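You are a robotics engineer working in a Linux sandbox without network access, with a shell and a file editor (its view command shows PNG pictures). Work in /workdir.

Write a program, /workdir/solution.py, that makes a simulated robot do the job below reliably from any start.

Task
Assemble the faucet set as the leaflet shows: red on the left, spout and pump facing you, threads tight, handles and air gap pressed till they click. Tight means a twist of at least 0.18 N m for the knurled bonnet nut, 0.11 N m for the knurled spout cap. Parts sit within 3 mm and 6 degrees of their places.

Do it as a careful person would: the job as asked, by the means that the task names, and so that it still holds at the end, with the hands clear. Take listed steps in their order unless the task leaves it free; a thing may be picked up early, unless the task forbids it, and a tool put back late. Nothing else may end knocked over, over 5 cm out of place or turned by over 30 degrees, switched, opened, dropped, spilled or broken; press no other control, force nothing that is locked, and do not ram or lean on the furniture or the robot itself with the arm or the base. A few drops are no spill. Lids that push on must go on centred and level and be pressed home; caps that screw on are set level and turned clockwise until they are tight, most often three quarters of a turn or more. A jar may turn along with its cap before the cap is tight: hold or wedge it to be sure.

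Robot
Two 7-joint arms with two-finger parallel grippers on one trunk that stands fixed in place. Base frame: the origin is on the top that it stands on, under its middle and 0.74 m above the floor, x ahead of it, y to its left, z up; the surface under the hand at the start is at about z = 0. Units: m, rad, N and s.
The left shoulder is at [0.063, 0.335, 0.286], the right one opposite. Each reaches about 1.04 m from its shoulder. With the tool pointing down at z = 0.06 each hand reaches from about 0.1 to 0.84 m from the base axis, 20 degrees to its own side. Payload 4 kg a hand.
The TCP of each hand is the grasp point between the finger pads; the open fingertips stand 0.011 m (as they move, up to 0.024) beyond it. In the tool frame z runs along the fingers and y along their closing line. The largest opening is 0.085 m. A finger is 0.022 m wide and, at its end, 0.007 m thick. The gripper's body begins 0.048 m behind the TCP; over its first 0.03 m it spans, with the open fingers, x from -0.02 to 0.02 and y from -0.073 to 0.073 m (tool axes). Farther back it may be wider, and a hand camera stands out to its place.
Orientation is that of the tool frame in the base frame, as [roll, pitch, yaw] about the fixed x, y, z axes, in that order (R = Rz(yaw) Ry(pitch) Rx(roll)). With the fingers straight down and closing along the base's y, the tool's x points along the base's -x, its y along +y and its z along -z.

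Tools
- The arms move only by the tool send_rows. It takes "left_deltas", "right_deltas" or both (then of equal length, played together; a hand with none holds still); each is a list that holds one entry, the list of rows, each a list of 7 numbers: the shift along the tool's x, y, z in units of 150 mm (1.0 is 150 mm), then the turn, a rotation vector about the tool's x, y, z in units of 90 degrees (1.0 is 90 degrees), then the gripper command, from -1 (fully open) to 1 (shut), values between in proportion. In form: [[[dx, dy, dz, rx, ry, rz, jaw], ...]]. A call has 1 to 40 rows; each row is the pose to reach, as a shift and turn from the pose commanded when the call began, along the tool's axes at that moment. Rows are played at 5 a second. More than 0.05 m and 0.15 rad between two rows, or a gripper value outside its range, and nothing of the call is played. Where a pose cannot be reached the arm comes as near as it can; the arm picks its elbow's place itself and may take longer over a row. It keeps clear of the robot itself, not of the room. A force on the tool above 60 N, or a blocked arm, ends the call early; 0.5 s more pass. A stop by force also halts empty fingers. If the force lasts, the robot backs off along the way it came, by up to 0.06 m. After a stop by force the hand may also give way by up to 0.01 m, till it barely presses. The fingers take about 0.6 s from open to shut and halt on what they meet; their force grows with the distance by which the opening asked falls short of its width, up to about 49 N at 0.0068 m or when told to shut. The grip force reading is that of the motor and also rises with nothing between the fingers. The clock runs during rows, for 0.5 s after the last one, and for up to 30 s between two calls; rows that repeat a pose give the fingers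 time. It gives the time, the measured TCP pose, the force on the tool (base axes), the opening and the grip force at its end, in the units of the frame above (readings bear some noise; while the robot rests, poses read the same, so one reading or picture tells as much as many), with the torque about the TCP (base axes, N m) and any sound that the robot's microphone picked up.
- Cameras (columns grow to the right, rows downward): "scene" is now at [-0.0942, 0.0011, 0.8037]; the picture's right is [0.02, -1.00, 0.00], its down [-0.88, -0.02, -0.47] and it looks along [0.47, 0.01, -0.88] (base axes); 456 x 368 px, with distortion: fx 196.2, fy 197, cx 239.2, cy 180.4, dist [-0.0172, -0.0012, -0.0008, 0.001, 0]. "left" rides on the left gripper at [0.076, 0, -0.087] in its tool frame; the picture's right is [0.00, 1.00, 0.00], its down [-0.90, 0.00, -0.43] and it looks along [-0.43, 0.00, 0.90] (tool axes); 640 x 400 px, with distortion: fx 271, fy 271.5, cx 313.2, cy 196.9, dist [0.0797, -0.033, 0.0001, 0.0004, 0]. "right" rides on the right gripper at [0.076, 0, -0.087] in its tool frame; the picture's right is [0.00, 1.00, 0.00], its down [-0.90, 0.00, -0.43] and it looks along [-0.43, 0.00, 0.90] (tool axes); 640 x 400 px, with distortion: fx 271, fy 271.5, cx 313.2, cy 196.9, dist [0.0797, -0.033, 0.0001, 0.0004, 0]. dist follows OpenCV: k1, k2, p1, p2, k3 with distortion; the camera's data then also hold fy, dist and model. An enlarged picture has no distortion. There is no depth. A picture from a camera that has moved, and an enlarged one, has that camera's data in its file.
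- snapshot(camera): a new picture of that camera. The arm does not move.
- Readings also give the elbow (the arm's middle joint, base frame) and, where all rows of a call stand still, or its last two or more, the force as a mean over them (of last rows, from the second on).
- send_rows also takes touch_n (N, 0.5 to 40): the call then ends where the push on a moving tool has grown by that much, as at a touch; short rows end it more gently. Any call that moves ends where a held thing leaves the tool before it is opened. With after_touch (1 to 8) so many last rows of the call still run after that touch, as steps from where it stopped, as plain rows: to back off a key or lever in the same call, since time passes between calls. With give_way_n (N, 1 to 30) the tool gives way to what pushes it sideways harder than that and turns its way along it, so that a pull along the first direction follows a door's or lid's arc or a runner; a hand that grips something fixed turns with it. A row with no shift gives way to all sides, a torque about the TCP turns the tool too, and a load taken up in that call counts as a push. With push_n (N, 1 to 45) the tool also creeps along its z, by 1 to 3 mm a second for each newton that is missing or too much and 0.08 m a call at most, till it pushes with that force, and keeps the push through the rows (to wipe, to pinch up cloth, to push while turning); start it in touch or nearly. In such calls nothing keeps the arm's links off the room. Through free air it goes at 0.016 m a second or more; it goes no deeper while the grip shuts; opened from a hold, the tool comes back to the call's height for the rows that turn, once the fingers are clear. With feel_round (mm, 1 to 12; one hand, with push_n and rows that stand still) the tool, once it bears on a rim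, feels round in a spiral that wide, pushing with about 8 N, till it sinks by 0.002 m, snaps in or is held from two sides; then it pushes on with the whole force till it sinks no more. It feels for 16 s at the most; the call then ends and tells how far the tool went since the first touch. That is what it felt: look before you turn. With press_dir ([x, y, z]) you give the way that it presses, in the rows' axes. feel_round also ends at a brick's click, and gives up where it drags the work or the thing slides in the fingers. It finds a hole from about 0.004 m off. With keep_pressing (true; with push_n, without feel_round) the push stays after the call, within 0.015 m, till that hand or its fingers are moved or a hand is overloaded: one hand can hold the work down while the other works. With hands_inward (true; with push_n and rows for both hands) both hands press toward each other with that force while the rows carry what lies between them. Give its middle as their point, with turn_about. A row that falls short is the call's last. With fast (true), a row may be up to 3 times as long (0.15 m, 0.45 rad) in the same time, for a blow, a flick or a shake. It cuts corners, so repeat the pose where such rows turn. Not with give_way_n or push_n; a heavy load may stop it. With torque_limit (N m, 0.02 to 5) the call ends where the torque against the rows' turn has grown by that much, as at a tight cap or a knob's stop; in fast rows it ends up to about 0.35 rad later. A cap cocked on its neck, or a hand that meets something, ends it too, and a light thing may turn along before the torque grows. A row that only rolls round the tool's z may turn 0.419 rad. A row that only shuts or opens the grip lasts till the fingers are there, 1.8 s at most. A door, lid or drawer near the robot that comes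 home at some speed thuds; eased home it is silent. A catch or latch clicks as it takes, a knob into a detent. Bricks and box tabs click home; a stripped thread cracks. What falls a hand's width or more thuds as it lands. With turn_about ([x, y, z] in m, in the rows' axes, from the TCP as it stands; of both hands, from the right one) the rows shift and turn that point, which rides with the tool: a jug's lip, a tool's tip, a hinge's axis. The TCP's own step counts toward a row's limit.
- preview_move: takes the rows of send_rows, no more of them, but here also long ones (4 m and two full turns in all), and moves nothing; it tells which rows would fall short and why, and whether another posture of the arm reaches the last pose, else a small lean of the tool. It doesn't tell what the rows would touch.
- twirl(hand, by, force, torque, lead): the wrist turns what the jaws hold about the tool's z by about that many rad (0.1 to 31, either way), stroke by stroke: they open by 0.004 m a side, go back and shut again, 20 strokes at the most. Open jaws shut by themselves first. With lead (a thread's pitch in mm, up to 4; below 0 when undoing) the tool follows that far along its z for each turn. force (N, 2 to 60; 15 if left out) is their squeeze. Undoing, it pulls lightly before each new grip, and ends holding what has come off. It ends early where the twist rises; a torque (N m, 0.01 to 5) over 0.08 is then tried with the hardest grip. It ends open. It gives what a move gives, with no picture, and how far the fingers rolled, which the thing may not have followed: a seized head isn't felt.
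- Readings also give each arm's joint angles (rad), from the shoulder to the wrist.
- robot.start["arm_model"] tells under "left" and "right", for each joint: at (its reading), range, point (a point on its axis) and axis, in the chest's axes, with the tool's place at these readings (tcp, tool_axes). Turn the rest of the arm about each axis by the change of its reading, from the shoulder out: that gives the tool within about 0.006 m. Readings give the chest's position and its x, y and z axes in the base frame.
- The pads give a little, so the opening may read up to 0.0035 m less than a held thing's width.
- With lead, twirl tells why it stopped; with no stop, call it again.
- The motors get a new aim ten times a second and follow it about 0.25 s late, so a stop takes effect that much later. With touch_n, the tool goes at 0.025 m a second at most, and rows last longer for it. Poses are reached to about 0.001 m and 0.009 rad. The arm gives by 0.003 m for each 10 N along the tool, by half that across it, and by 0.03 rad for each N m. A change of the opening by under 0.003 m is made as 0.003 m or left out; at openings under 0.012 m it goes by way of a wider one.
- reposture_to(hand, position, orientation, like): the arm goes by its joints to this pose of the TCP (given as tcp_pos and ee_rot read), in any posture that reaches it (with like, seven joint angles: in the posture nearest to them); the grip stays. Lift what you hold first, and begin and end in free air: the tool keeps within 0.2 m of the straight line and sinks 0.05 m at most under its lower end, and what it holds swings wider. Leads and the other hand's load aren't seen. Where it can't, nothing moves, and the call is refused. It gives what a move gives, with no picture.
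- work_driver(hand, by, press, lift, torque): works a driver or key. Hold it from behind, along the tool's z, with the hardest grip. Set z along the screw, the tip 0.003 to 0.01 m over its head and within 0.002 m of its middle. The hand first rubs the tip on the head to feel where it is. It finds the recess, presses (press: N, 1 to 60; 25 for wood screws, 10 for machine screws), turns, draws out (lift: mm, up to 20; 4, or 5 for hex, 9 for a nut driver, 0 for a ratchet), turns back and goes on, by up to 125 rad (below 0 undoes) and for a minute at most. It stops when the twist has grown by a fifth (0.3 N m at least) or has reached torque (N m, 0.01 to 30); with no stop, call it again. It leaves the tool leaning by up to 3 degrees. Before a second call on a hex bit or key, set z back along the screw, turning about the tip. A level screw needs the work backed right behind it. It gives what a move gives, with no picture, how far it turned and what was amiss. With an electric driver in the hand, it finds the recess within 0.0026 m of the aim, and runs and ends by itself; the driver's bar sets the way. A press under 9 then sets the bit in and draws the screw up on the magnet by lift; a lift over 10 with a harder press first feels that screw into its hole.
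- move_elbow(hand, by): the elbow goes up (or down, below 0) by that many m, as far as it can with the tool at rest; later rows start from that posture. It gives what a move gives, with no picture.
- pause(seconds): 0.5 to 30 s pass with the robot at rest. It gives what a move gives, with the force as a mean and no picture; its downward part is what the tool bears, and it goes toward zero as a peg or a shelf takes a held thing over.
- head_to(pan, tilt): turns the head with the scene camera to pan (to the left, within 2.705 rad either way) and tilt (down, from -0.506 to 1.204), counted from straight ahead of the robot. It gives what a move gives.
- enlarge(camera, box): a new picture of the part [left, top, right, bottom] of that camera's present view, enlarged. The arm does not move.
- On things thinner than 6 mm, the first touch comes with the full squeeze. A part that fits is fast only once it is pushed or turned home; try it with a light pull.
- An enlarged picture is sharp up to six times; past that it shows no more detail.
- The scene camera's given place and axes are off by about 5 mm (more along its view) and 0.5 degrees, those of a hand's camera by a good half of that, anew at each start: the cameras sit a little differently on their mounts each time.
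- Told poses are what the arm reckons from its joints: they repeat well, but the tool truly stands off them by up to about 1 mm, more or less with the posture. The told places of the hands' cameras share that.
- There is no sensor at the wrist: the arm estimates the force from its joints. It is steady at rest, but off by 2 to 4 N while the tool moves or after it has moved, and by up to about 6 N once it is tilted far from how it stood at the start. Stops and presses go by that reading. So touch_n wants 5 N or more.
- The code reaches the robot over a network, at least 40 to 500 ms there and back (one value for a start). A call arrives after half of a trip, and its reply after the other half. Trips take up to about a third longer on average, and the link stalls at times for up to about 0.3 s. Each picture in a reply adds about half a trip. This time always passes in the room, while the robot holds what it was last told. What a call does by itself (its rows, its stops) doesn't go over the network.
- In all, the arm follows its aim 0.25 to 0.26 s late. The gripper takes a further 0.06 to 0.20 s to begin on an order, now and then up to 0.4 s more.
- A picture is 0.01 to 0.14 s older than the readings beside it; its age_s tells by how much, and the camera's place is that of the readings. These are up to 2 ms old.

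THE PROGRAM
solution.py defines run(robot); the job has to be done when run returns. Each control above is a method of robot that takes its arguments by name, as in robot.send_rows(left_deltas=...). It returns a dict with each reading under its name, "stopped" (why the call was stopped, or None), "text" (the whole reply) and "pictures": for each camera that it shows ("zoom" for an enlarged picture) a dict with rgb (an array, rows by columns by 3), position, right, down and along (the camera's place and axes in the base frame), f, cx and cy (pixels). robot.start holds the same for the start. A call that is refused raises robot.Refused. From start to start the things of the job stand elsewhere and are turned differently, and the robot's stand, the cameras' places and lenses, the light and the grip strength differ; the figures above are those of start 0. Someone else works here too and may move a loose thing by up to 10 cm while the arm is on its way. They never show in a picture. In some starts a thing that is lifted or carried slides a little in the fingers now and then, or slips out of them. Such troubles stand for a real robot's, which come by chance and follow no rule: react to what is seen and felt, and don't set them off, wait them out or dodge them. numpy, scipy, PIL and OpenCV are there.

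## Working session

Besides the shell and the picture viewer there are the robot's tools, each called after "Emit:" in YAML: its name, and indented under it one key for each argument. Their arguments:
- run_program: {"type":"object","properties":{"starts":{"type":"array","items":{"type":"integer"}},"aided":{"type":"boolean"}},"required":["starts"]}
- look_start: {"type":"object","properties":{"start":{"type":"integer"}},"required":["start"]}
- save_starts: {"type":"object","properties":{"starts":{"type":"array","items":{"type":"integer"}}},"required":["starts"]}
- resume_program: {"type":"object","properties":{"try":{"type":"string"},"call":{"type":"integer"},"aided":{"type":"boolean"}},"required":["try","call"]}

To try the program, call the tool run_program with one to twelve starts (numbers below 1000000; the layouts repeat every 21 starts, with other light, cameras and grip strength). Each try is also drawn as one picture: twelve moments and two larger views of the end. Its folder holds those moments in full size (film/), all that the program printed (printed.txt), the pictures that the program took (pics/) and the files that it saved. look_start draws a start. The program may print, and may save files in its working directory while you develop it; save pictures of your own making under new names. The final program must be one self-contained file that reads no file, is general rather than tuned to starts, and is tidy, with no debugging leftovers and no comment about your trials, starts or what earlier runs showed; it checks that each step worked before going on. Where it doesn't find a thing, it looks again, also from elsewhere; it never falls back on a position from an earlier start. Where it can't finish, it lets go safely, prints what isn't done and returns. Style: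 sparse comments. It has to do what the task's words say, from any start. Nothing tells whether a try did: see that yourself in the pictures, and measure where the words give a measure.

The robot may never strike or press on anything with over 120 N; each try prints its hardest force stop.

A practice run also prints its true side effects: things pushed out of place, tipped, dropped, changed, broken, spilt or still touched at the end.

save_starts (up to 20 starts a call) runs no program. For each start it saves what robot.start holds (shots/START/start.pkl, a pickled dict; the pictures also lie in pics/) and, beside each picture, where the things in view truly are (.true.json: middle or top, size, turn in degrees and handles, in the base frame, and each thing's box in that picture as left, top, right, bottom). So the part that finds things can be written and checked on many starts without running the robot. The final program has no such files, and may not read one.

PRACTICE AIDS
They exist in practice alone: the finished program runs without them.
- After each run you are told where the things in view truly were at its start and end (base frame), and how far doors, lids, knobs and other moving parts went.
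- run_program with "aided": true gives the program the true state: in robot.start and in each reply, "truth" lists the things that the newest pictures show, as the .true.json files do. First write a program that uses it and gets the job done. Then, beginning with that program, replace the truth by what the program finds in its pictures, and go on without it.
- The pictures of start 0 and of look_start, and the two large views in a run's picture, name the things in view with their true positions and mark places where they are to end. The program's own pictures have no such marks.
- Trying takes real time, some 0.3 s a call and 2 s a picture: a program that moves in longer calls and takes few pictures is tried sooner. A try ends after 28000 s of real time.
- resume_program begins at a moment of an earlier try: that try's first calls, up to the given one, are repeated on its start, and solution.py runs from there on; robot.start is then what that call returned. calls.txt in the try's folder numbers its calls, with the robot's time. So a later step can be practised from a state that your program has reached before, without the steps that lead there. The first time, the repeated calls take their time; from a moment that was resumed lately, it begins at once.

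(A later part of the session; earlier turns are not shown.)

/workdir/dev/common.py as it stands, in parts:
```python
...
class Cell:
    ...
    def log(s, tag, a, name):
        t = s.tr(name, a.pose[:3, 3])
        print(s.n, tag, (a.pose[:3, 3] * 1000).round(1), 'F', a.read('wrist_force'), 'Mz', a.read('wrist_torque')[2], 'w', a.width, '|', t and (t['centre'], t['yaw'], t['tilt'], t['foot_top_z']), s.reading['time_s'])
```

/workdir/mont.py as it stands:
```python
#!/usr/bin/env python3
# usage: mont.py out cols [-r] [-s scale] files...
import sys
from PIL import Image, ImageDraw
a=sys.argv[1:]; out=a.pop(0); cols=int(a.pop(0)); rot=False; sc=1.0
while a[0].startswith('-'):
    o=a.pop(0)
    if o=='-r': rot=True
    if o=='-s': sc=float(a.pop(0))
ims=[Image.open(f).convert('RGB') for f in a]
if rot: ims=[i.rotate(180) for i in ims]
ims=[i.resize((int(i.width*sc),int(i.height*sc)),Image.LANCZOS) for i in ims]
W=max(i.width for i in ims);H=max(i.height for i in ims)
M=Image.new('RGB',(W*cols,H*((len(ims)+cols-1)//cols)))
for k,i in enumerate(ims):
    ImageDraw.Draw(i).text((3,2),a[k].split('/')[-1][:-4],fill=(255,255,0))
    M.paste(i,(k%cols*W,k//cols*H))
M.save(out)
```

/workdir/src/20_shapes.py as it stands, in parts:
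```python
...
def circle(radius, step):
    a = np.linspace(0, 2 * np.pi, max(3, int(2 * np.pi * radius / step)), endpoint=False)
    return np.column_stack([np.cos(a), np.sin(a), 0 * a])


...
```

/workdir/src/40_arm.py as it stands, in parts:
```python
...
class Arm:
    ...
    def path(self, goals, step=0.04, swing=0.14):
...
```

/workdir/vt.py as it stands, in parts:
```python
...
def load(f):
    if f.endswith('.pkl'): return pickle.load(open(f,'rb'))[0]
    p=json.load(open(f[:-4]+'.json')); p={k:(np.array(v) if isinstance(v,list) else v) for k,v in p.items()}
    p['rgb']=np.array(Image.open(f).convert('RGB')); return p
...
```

View /workdir/start0/pics/000_scene.png

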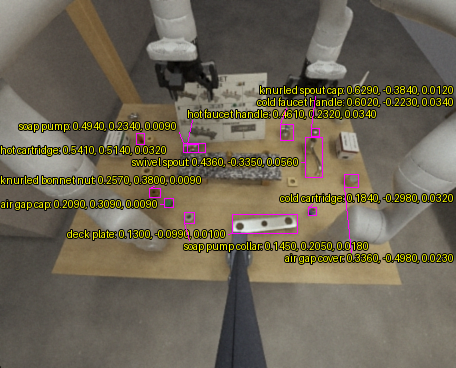

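```bash
cd /workdir && ./mont.py tmp/a.png 2 runs/008_start2/{out_left,in_left,out_right,in_right,scene_l,scene_r}.png && ./mont.py tmp/b.png 3 -s 0.8 runs/008_start2/cal*.png; cat shots/1/pics/000_scene.true.json | head -c 1500
```

```text
{"time_s": 0.0, "things": [{"name": "hot cartridge", "centre": [0.414, 0.336, 0.032], "size": [0.027, 0.027, 0.064], "yaw": -65.0, "tilt": 0, "foot_top_z": [0.0, 0.064], "box": [139, 171, 148, 182]}, {"name": "cold cartridge", "centre": [0.268, -0.172, 0.032], "size": [0.027, 0.027, 0.064], "yaw": -87.0, "tilt": 0, "foot_top_z": [0.0, 0.064], "box": [273, 198, 281, 209]}, {"name": "deck plate", "centre": [0.157, 0.154, 0.01], "size": [0.26, 0.056, 0.02], "yaw": -103.0, "tilt": 0, "foot_top_z": [0.0, 0.02], "box": [148, 225, 225, 254]}, {"name": "swivel spout", "centre": [0.436, -0.385, 0.056], "size": [0.038, 0.202, 0.096], "yaw": -90.0, "tilt": 3, "foot_top_z": [0.002, 0.11], "box": [312, 136, 336, 182]}, {"name": "soap pump collar", "centre": [0.584, 0.285, 0.018], "size": [0.04, 0.038, 0.036], "yaw": -73.0, "tilt": 0, "foot_top_z": [0.0, 0.036], "box": [156, 137, 166, 149]}, {"name": "soap pump", "centre": [0.47, 0.385, 0.058], "size": [0.026, 0.087, 0.109], "yaw": -90.0, "tilt": 0, "foot_top_z": [0.003, 0.112], "box": [123, 143, 133, 163]}, {"name": "knurled bonnet nut", "centre": [0.239, 0.414, 0.009], "size": [0.041, 0.041, 0.018], "yaw": 8.0, "tilt": 0, "foot_top_z": [0.0, 0.018], "box": [109, 215, 123, 228]}, {"name": "hot faucet handle", "centre": [0.504, 0.2, 0.034], "size": [0.058, 0.058, 0.067], "yaw": 112.0, "tilt": 0, "foot_top_z": [0.0, 0.067], "box": [171, 146, 187, 164]}, {"name": "knurled bonnet nut", "centre": [0.196, -0.319, 0.009], "size": [0.041, 0.041, 
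```

View /workdir/tmp/a.png

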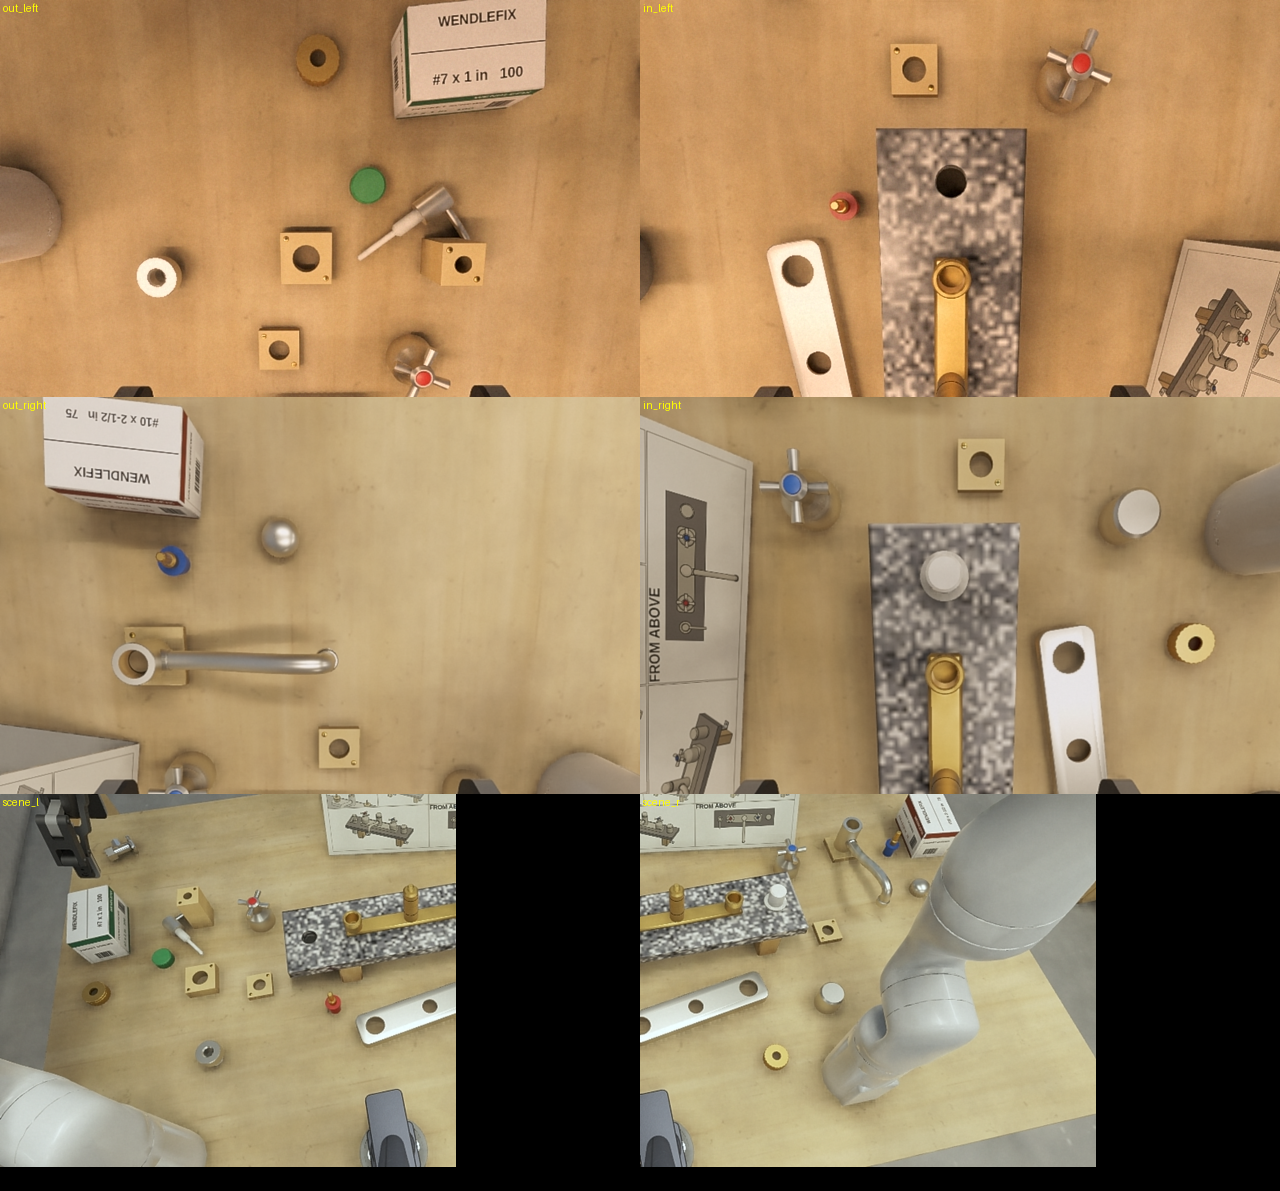

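View /workdir/tmp/b.png

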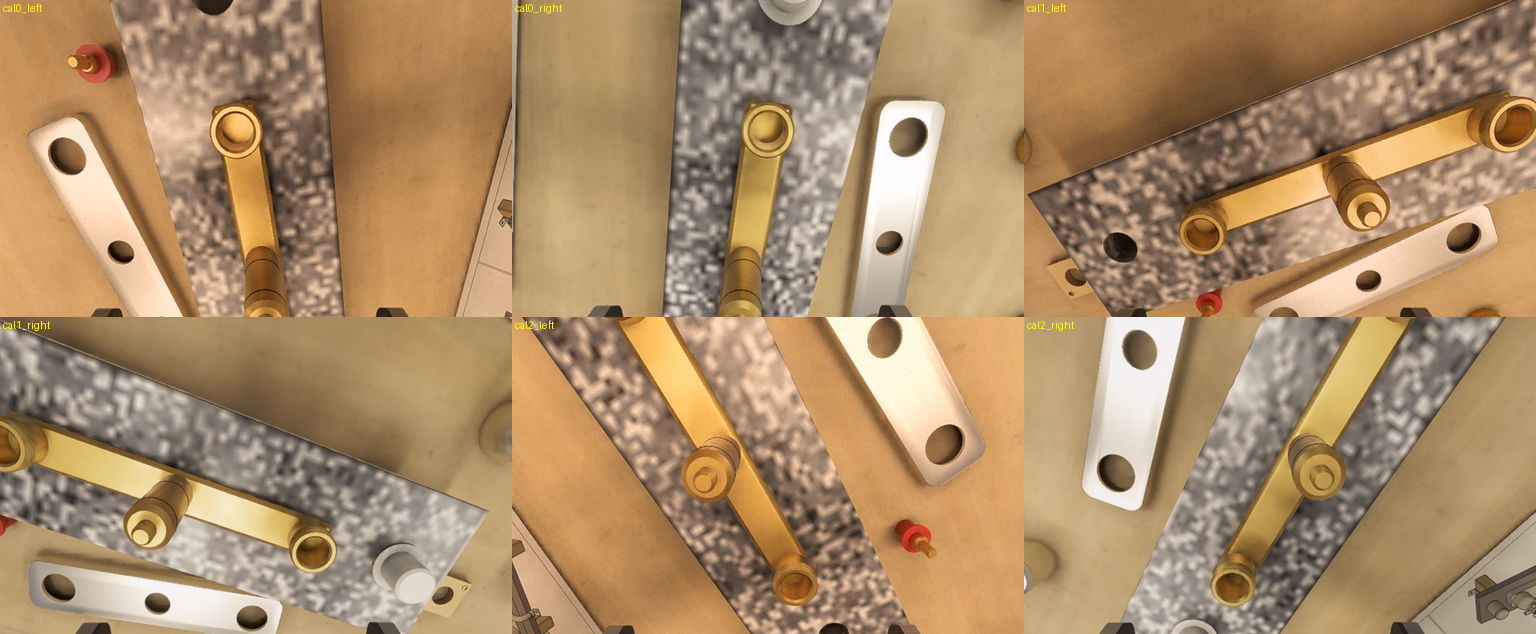

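```bash
cd /workdir && cat > tmp/lay.py <<'E'
import json,numpy as np,cv2,pickle
ims=[]
col={'hot cartridge':(0,0,255),'cold cartridge':(255,0,0),'deck plate':(120,120,120),'swivel spout':(90,90,90),'soap pump collar':(200,0,200),'soap pump':(0,140,255),'knurled bonnet nut':(0,200,200),'hot faucet handle':(0,0,150),'cold faucet handle':(150,0,0),'air gap cap':(0,180,0),'air gap cover':(0,0,0),'knurled spout cap':(200,200,0)}
for s in range(21):
    th={}
    for c in ('scene','left','right'):
        for t in json.load(open(f'shots/{s}/pics/000_{c}.true.json'))['things']: th[(t['name'],tuple(t['centre']))]=t
    sp=[t for t in th.values() if t['name']=='swivel spout']
    im=np.full((330,500,3),255,np.uint8); k=300
    P=lambda x,y:(int(250-y*k),int(300-x*k))
    if sp:
        F=np.array(sp[0]['centre'][:2])+[-0.071,0.385]
        cv2.rectangle(im,P(F[0]-.06,F[1]-.22),P(F[0]+.06,F[1]+.22),(180,180,180),-1)
        for x,y,h in((-.035,.285,.022),(-.035,-.285,.022),(0,.385,.027),(.135,.385,.02),(.135,.56,.045),(.155,-.56,.045)):
            cv2.rectangle(im,P(F[0]+x-h,F[1]+y-h),P(F[0]+x+h,F[1]+y+h),(150,200,230),1)
    for y in(.335,-.335):
        cv2.circle(im,P(.063,y),int(.05*k),(0,0,0),1);cv2.circle(im,P(.063,y),int(.25*k),(200,200,200),1)
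    cv2.circle(im,P(0,0),12,(0,0,0),1)
    for t in th.values():
        c=t['centre'];sz=t['size'];a=np.radians(t['yaw']);e=np.array([np.cos(a),np.sin(a)]);n=np.array([-e[1],e[0]])
        if abs(sz[0]-sz[1])<.004: cv2.circle(im,P(*c[:2]),int(sz[0]/2*k),col.get(t['name'],(0,255,0)),-1)
        else: cv2.fillPoly(im,[np.array([P(*(c[:2]+e*i*sz[0]/2+n*j*sz[1]/2)) for i,j in((1,1),(1,-1),(-1,-1),(-1,1))])],col.get(t['name'],(0,255,0)))
    cv2.putText(im,f'{s} n={len(th)}',(5,15),0,.5,(0,0,0)); cv2.rectangle(im,(0,0),(499,329),(0,0,0),1); ims.append(im[40:])
    cv2.putText(ims[-1],f'{s} n={len(th)}',(5,15),0,.5,(0,0,0))
ims+= [ims[0]*0]*3
cv2.imwrite('tmp/a.png',np.vstack([np.hstack(ims[i:i+4]) for i in range(0,24,4)]))
E
python3 tmp/lay.py
```

```text
(no output)
```

View /workdir/tmp/a.png

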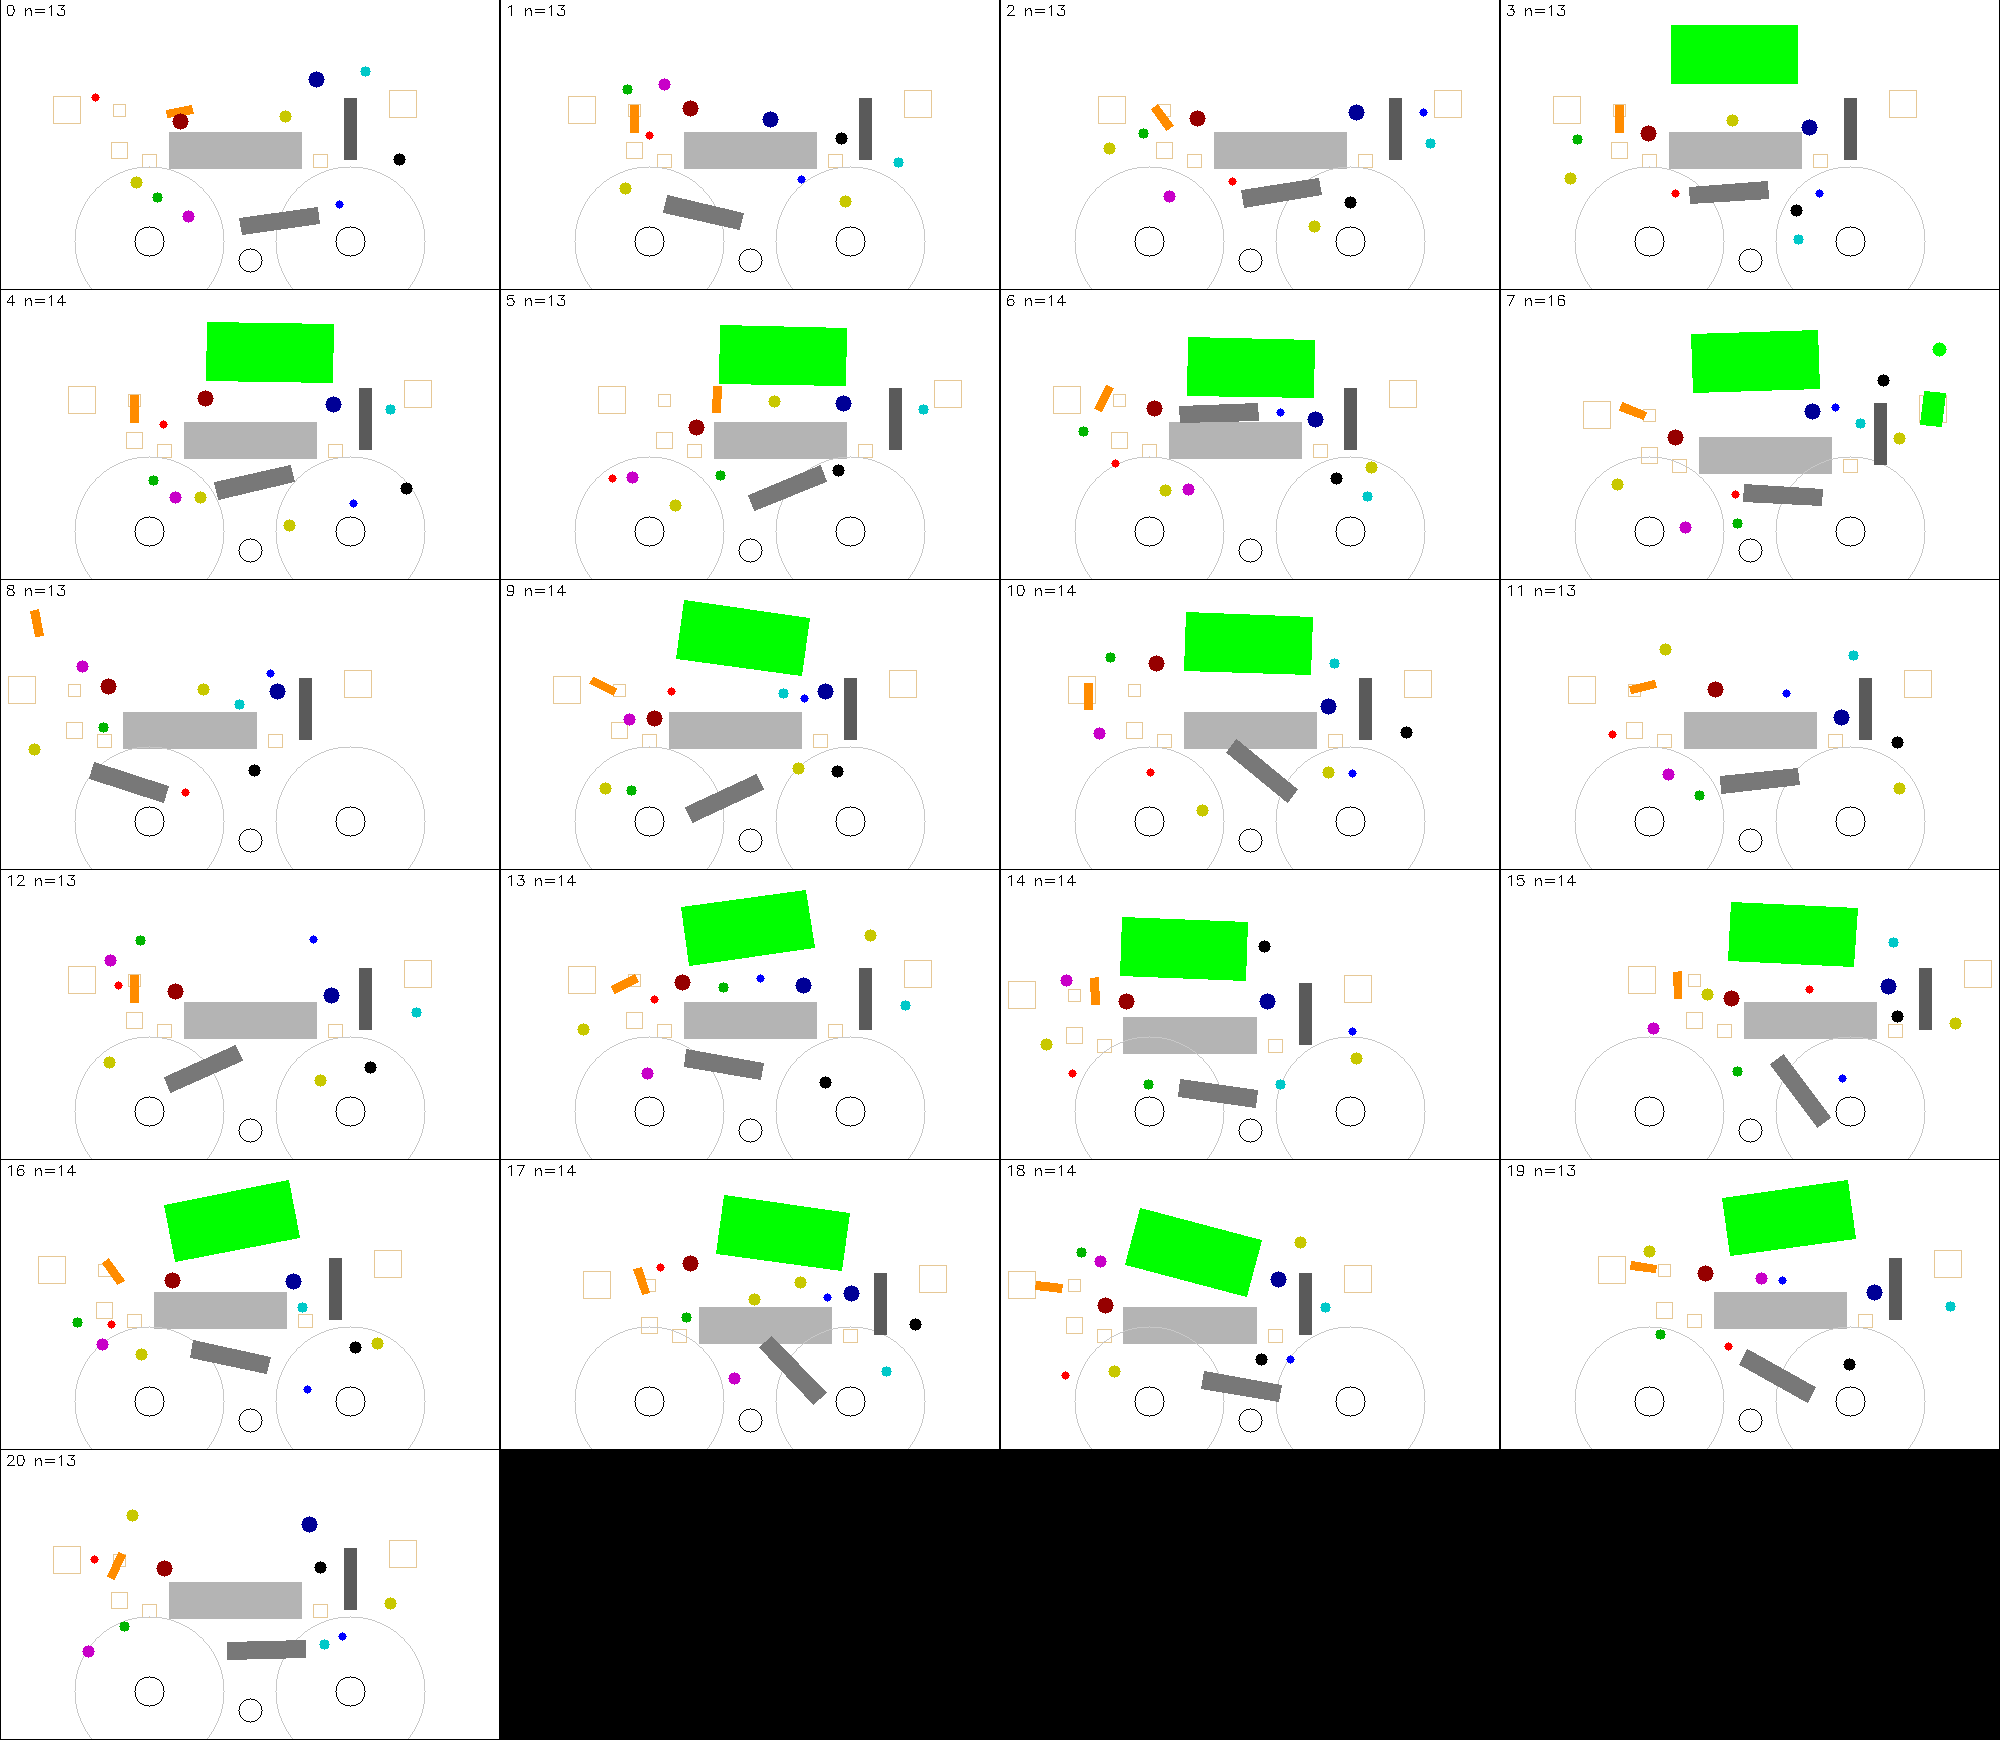

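```bash
cd /workdir && cat > tmp/lay2.py <<'E'
import json,numpy as np
for s in range(21):
    th={}
    for c in ('scene','left','right'):
        for t in json.load(open(f'shots/{s}/pics/000_{c}.true.json'))['things']: th[(t['name'],tuple(t['centre']))]=t
    F=np.array([t for t in th.values() if t['name']=='swivel spout'][0]['centre'][:2])+[-0.071,0.385]
    p=[t for t in th.values() if t['name']=='soap pump'][0]
    print(s,F.round(3),'pump',((np.array(p['centre'][:2])-F)*1000).round(),p['centre'][2],p['size'],p['yaw'],p['tilt'],p['foot_top_z'],[ (t['name'],t['tilt'],t['foot_top_z']) for t in th.values() if (t['tilt']>0 or t['foot_top_z'][0]>0) and t['name'] not in('soap pump','swivel spout') and 'leaf' not in t['name']])
E
python3 tmp/lay2.py; ./mont.py tmp/a.png 3 -s 0.8 runs/008_start{6,17,14,9,8,18}/out_left.png runs/008_start{6,17,14}/in_left.png
```

```text
0 [0.365 0.05 ] pump [129. 184.] 0.009 [0.026, 0.087, 0.109] -170.0 90 [-0.01, 0.028] []
1 [0.365 0.   ] pump [105. 385.] 0.058 [0.026, 0.087, 0.109] -90.0 0 [0.003, 0.112] []
2 [ 0.365 -0.1  ] pump [110. 392.] 0.009 [0.026, 0.087, 0.109] 126.0 90 [-0.01, 0.028] []
3 [0.365 0.05 ] pump [105. 385.] 0.058 [0.026, 0.087, 0.109] -90.0 0 [0.003, 0.112] []
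4 [0.365 0.   ] pump [105. 385.] 0.058 [0.026, 0.087, 0.109] -90.0 0 [0.003, 0.112] []
5 [ 0.365 -0.1  ] pump [137. 210.] 0.009 [0.026, 0.087, 0.109] -91.0 90 [-0.01, 0.028] []
6 [0.365 0.05 ] pump [140. 437.] 0.009 [0.026, 0.087, 0.109] 64.0 90 [-0.01, 0.028] []
7 [ 0.315 -0.05 ] pump [147. 439.] 0.009 [0.026, 0.087, 0.109] 158.0 90 [-0.01, 0.028] []
8 [0.365 0.2  ] pump [357. 510.] 0.009 [0.026, 0.087, 0.109] -78.0 90 [-0.01, 0.028] []
9 [0.365 0.05 ] pump [147. 439.] 0.009 [0.026, 0.087, 0.109] 153.0 90 [-0.01, 0.028] [('soap pump collar', 8, [-0.001, 0.041])]
10 [0.365 0.   ] pump [114. 538.] 0.009 [0.026, 0.087, 0.109] -90.0 90 [-0.01, 0.028] []
11 [0.365 0.   ] pump [145. 357.] 0.009 [0.026, 0.087, 0.109] 13.0 90 [-0.01, 0.028] []
12 [0.365 0.   ] pump [105. 385.] 0.058 [0.026, 0.087, 0.109] -90.0 0 [0.003, 0.112] []
13 [0.365 0.   ] pump [121. 417.] 0.009 [0.026, 0.087, 0.109] -154.0 90 [-0.01, 0.028] []
14 [0.315 0.2  ] pump [148. 316.] 0.009 [0.026, 0.087, 0.109] 92.0 90 [-0.01, 0.028] []
15 [ 0.365 -0.2  ] pump [118. 441.] 0.009 [0.026, 0.087, 0.109] 91.0 90 [-0.01, 0.028] []
16 [0.365 0.1  ] pump [129. 356.] 0.009 [0.026, 0.087, 0.109] -54.0 90 [-0.01, 0.028] []
17 [ 0.315 -0.05 ] pump [148. 411.] 0.009 [0.026, 0.087, 0.109] 108.0 90 [-0.01, 0.028] []
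18 [0.315 0.2  ] pump [129. 470.] 0.009 [0.026, 0.087, 0.109] -6.0 90 [-0.01, 0.028] []
19 [ 0.365 -0.1  ] pump [144. 455.] 0.009 [0.026, 0.087, 0.109] 173.0 90 [-0.01, 0.028] []
20 [0.365 0.05 ] pump [115. 395.] 0.009 [0.026, 0.087, 0.109] -113.0 90 [-0.01, 0.028] []
```

View /workdir/tmp/a.png

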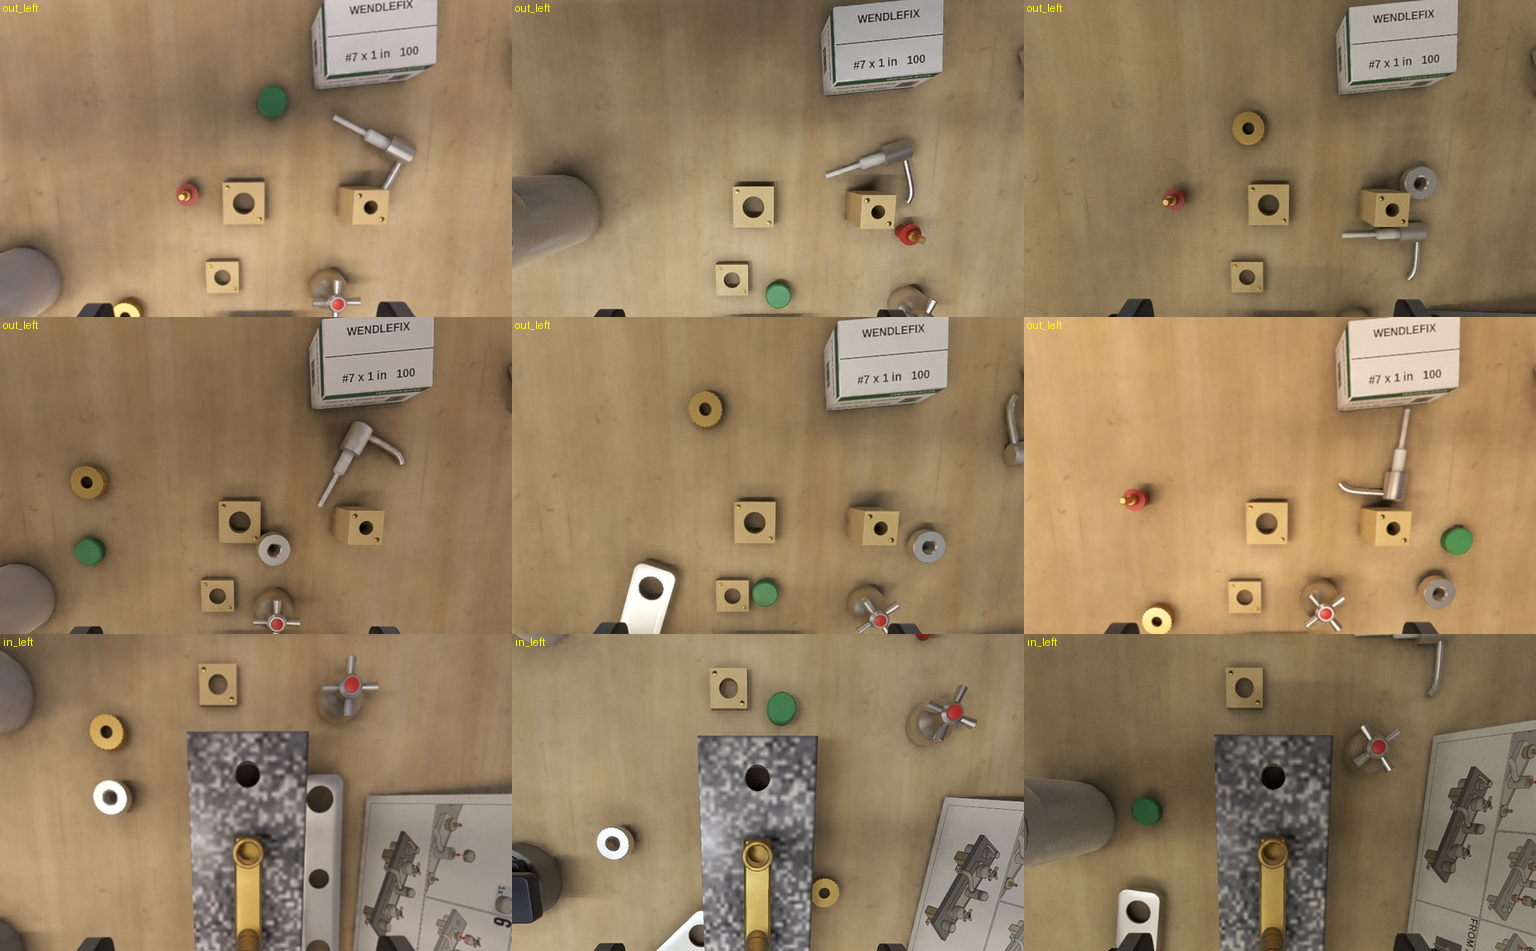

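```bash
cd /workdir
ls runs/004_start0 runs/005_start1 | grep -v png | tr '\n' ' '; ./mont.py tmp/a.png 4 -s 0.75 runs/007_start1/h_*.png
```

```text
runs/004_start0: calls.txt printed.txt solution.py v_air_gap_cap_30.pkl v_air_gap_cap_55.pkl v_air_gap_cap_90.pkl v_air_gap_cover_30.pkl v_air_gap_cover_55.pkl v_air_gap_cover_90.pkl v_cold_cartridge_30.pkl v_cold_cartridge_55.pkl v_cold_cartridge_90.pkl v_cold_faucet_handle_30.pkl v_cold_faucet_handle_55.pkl v_cold_faucet_handle_90.pkl v_deck_plate_30.pkl v_deck_plate_55.pkl v_deck_plate_90.pkl v_gap_20.pkl v_gap_55.pkl v_gap_90.pkl v_hole_20.pkl v_hole_55.pkl v_hole_90.pkl v_hot_cartridge_30.pkl v_hot_cartridge_55.pkl v_hot_cartridge_90.pkl v_hot_faucet_handle_30.pkl v_hot_faucet_handle_55.pkl v_hot_faucet_handle_90.pkl v_knurled_bonnet_nut_30.pkl v_knurled_bonnet_nut_55.pkl v_knurled_bonnet_nut_90.pkl v_knurled_spout_cap_30.pkl v_knurled_spout_cap_55.pkl v_knurled_spout_cap_90.pkl v_post_20.pkl v_post_55.pkl v_post_90.pkl v_soap_pump_30.pkl v_soap_pump_55.pkl v_soap_pump_90.pkl v_soap_pump_collar_30.pkl v_soap_pump_collar_55.pkl v_soap_pump_collar_90.pkl v_sockL_20.pkl v_sockL_55.pkl v_sockL_90.pkl v_sockR_20.pkl v_sockR_55.pkl v_sockR_90.pkl v_swivel_spout_30.pkl v_swivel_spout_55.pkl v_swivel_spout_90.pkl  runs/005_start1: calls.txt printed.txt solution.py v_air_gap_cover_25.pkl v_air_gap_cover_55.pkl v_air_gap_cover_90.pkl v_deck_plate_25.pkl v_deck_plate_55.pkl v_deck_plate_90.pkl v_gap_22.pkl v_gap_55.pkl v_gap_90.pkl v_hole_22.pkl v_hole_55.pkl v_hole_90.pkl v_hot_faucet_handle_25.pkl v_hot_faucet_handle_55.pkl v_hot_faucet_handle_88.pkl v_knurled_spout_cap_25.pkl v_knurled_spout_cap_55.pkl v_knurled_spout_cap_90.pkl v_post_22.pkl v_post_55.pkl v_post_90.pkl v_soap_pump_25.pkl v_soap_pump_55.pkl v_soap_pump_88.pkl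 v_soap_pump_collar_25.pkl v_soap_pump_collar_55.pkl v_soap_pump_collar_88.pkl v_sockL_22.pkl v_sockL_55.pkl v_sockL_90.pkl v_swivel_spout_25.pkl v_swivel_spout_55.pkl v_swivel_spout_90.pkl 
```

View /workdir/tmp/a.png

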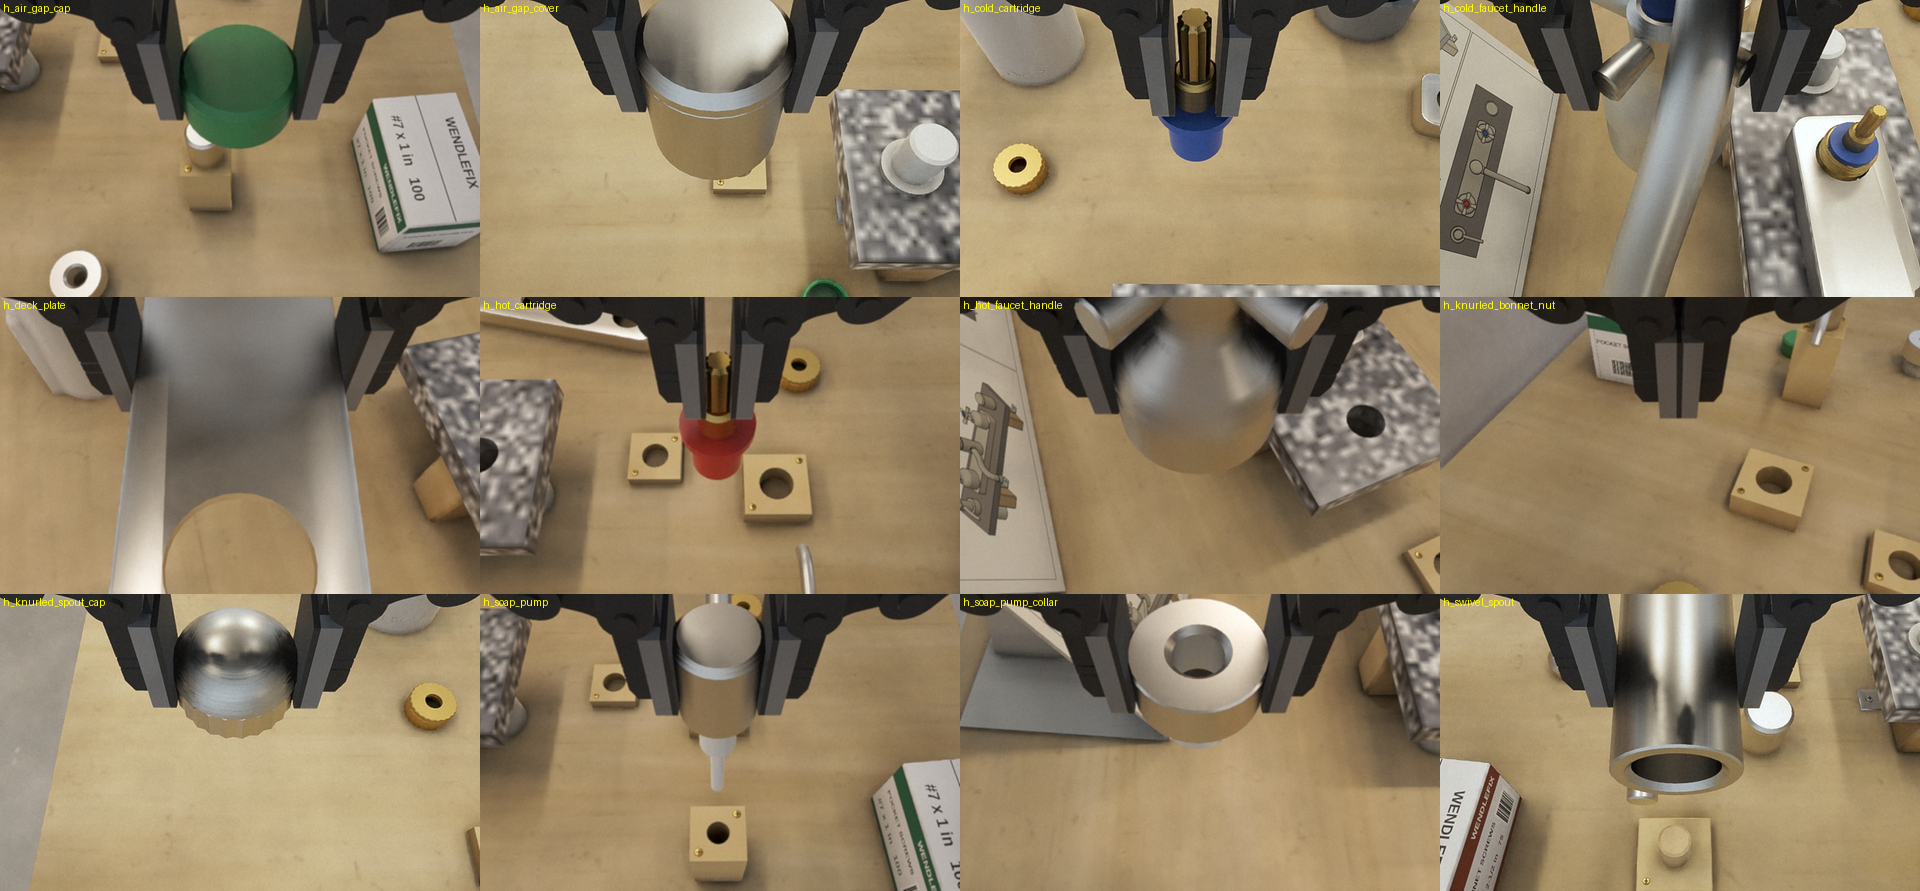

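```bash
cd /workdir && ./mont.py tmp/a.png 4 -r -s 0.75 runs/005_start1/v_{swivel_spout_25,soap_pump_25,hot_faucet_handle_25,knurled_spout_cap_25,post_22,sockL_22,gap_22,deck_plate_25}.png runs/004_start0/v_{swivel_spout_30,swivel_spout_55,soap_pump_90,knurled_bonnet_nut_30}.png 2>&1 | tail -1; ls runs/005_start1 | head -5
```

```text
calls.txt
film.png
printed.txt
solution.py
v_air_gap_cover_25.pkl
```

```bash
cd /workdir && cat > tmp/m.py <<'E'
import sys; sys.path.insert(0,'.')
from vt import *
fs=[f'runs/005_start1/v_{n}.pkl' for n in 'swivel_spout_25 soap_pump_25 hot_faucet_handle_25 knurled_spout_cap_25 post_22 sockL_22 gap_22 deck_plate_25'.split()]+[f'runs/004_start0/v_{n}.pkl' for n in 'swivel_spout_30 swivel_spout_55 soap_pump_90 knurled_bonnet_nut_30'.split()]
ims=[]
for f in fs:
    p=load(f); im=p['rgb']
    if p['down'][2]>0: im=im[::-1,::-1]
    im=cv2.resize(im,None,fx=480/im.shape[1],fy=480/im.shape[1],interpolation=cv2.INTER_AREA)
    ims.append(np.pad(im,((0,0),(0,0),(0,0))))
H=max(i.shape[0] for i in ims); ims=[np.pad(i,((0,H-i.shape[0]),(0,0),(0,0))) for i in ims]
Image.fromarray(np.vstack([np.hstack(ims[i:i+4]) for i in range(0,12,4)])).save('tmp/a.png')
E
python3 tmp/m.py
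```

```text
(no output)
```

View /workdir/tmp/a.png

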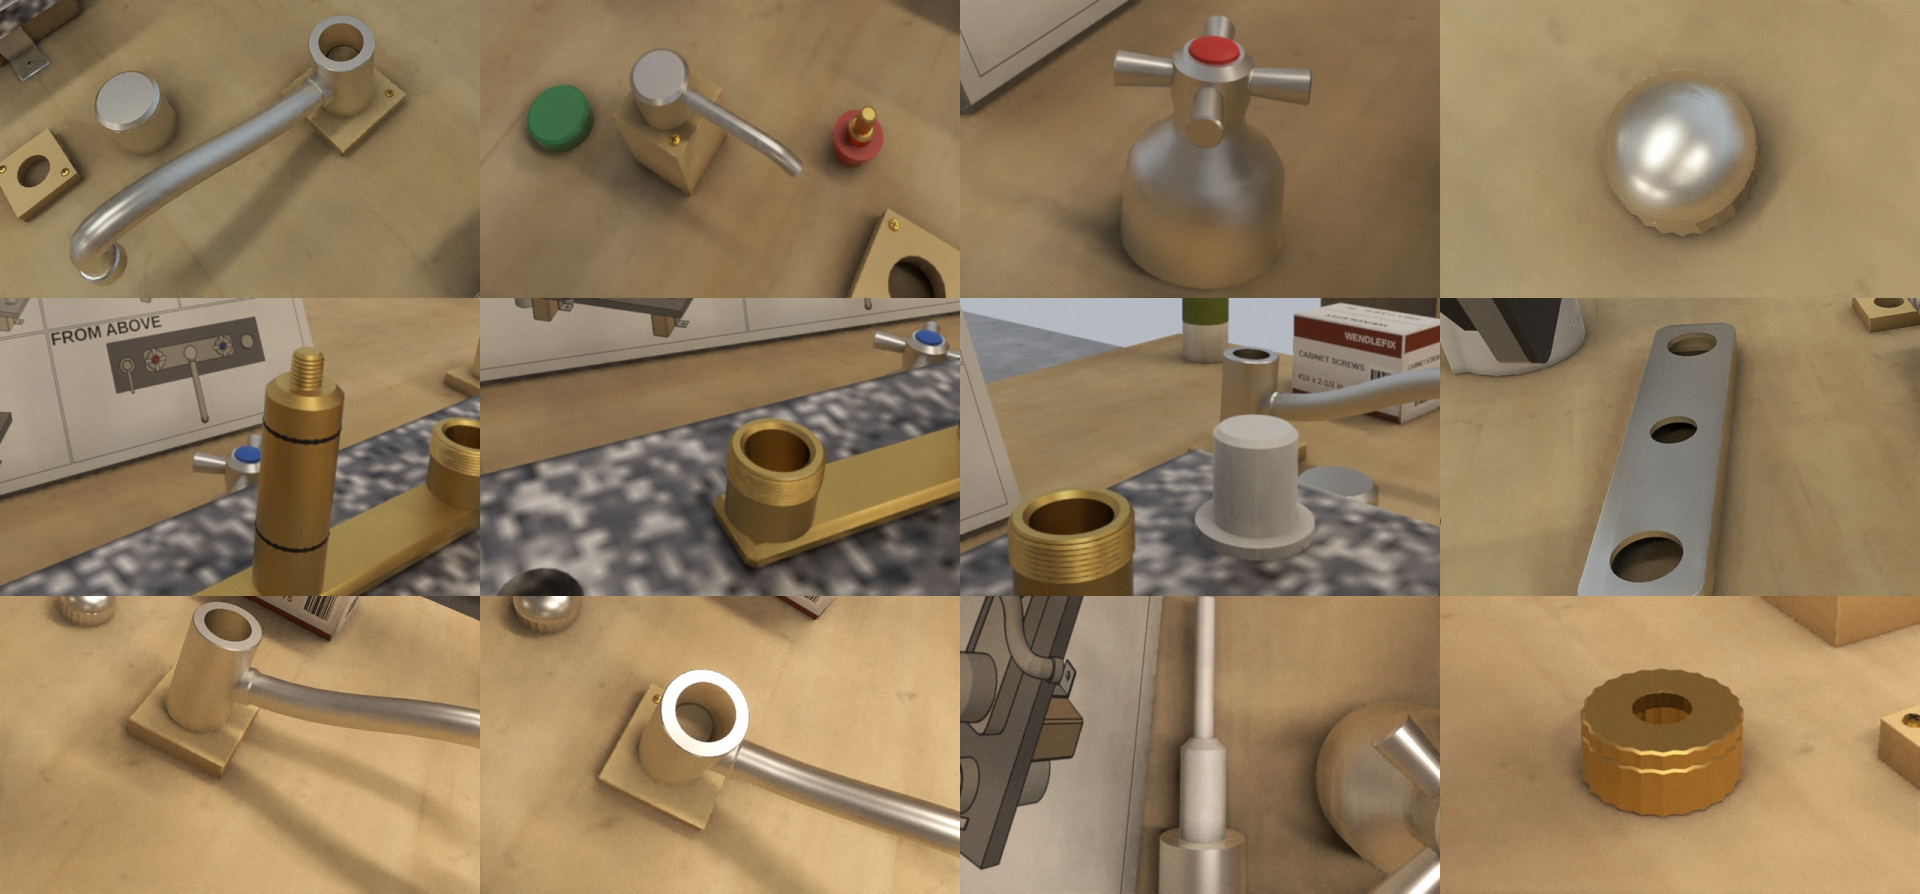

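```bash
cd /workdir && cat > tmp/c.py <<'E'
import numpy as np,cv2,sys
rows=[]
for s,n in ((2,'out_left'),(14,'in_left'),(9,'in_right'),(19,'out_right'),(5,'in_left')):
    im=cv2.imread(f'runs/008_start{s}/{n}.png'); 
    l=np.log(cv2.GaussianBlur(im[:,:,::-1].astype(np.float32),(0,0),1.0)+6)
    a=l[...,0]-l[...,2]; b=l[...,1]-(l[...,0]+l[...,2])/2; L=l.mean(2)
    ma,mb,mL=np.median(a),np.median(b),np.median(L); print(s,n,round(ma,3),round(mb,3),round(mL,2))
    f=lambda x,k:cv2.applyColorMap(np.clip(128+x*k,0,255).astype(np.uint8),cv2.COLORMAP_TURBO)
    rows.append(np.hstack([im,f(a-ma,250),f(b-mb,800)]))
cv2.imwrite('tmp/a.png',cv2.resize(np.vstack(rows),None,fx=.8,fy=.8,interpolation=cv2.INTER_AREA))
E
python3 tmp/c.py
```

```text
2 out_left 0.725 0.07 4.95
14 in_left 0.45 0.073 4.62
9 in_right 0.409 0.071 4.95
19 out_right 0.356 0.078 5.07
5 in_left 0.453 0.057 4.9
```

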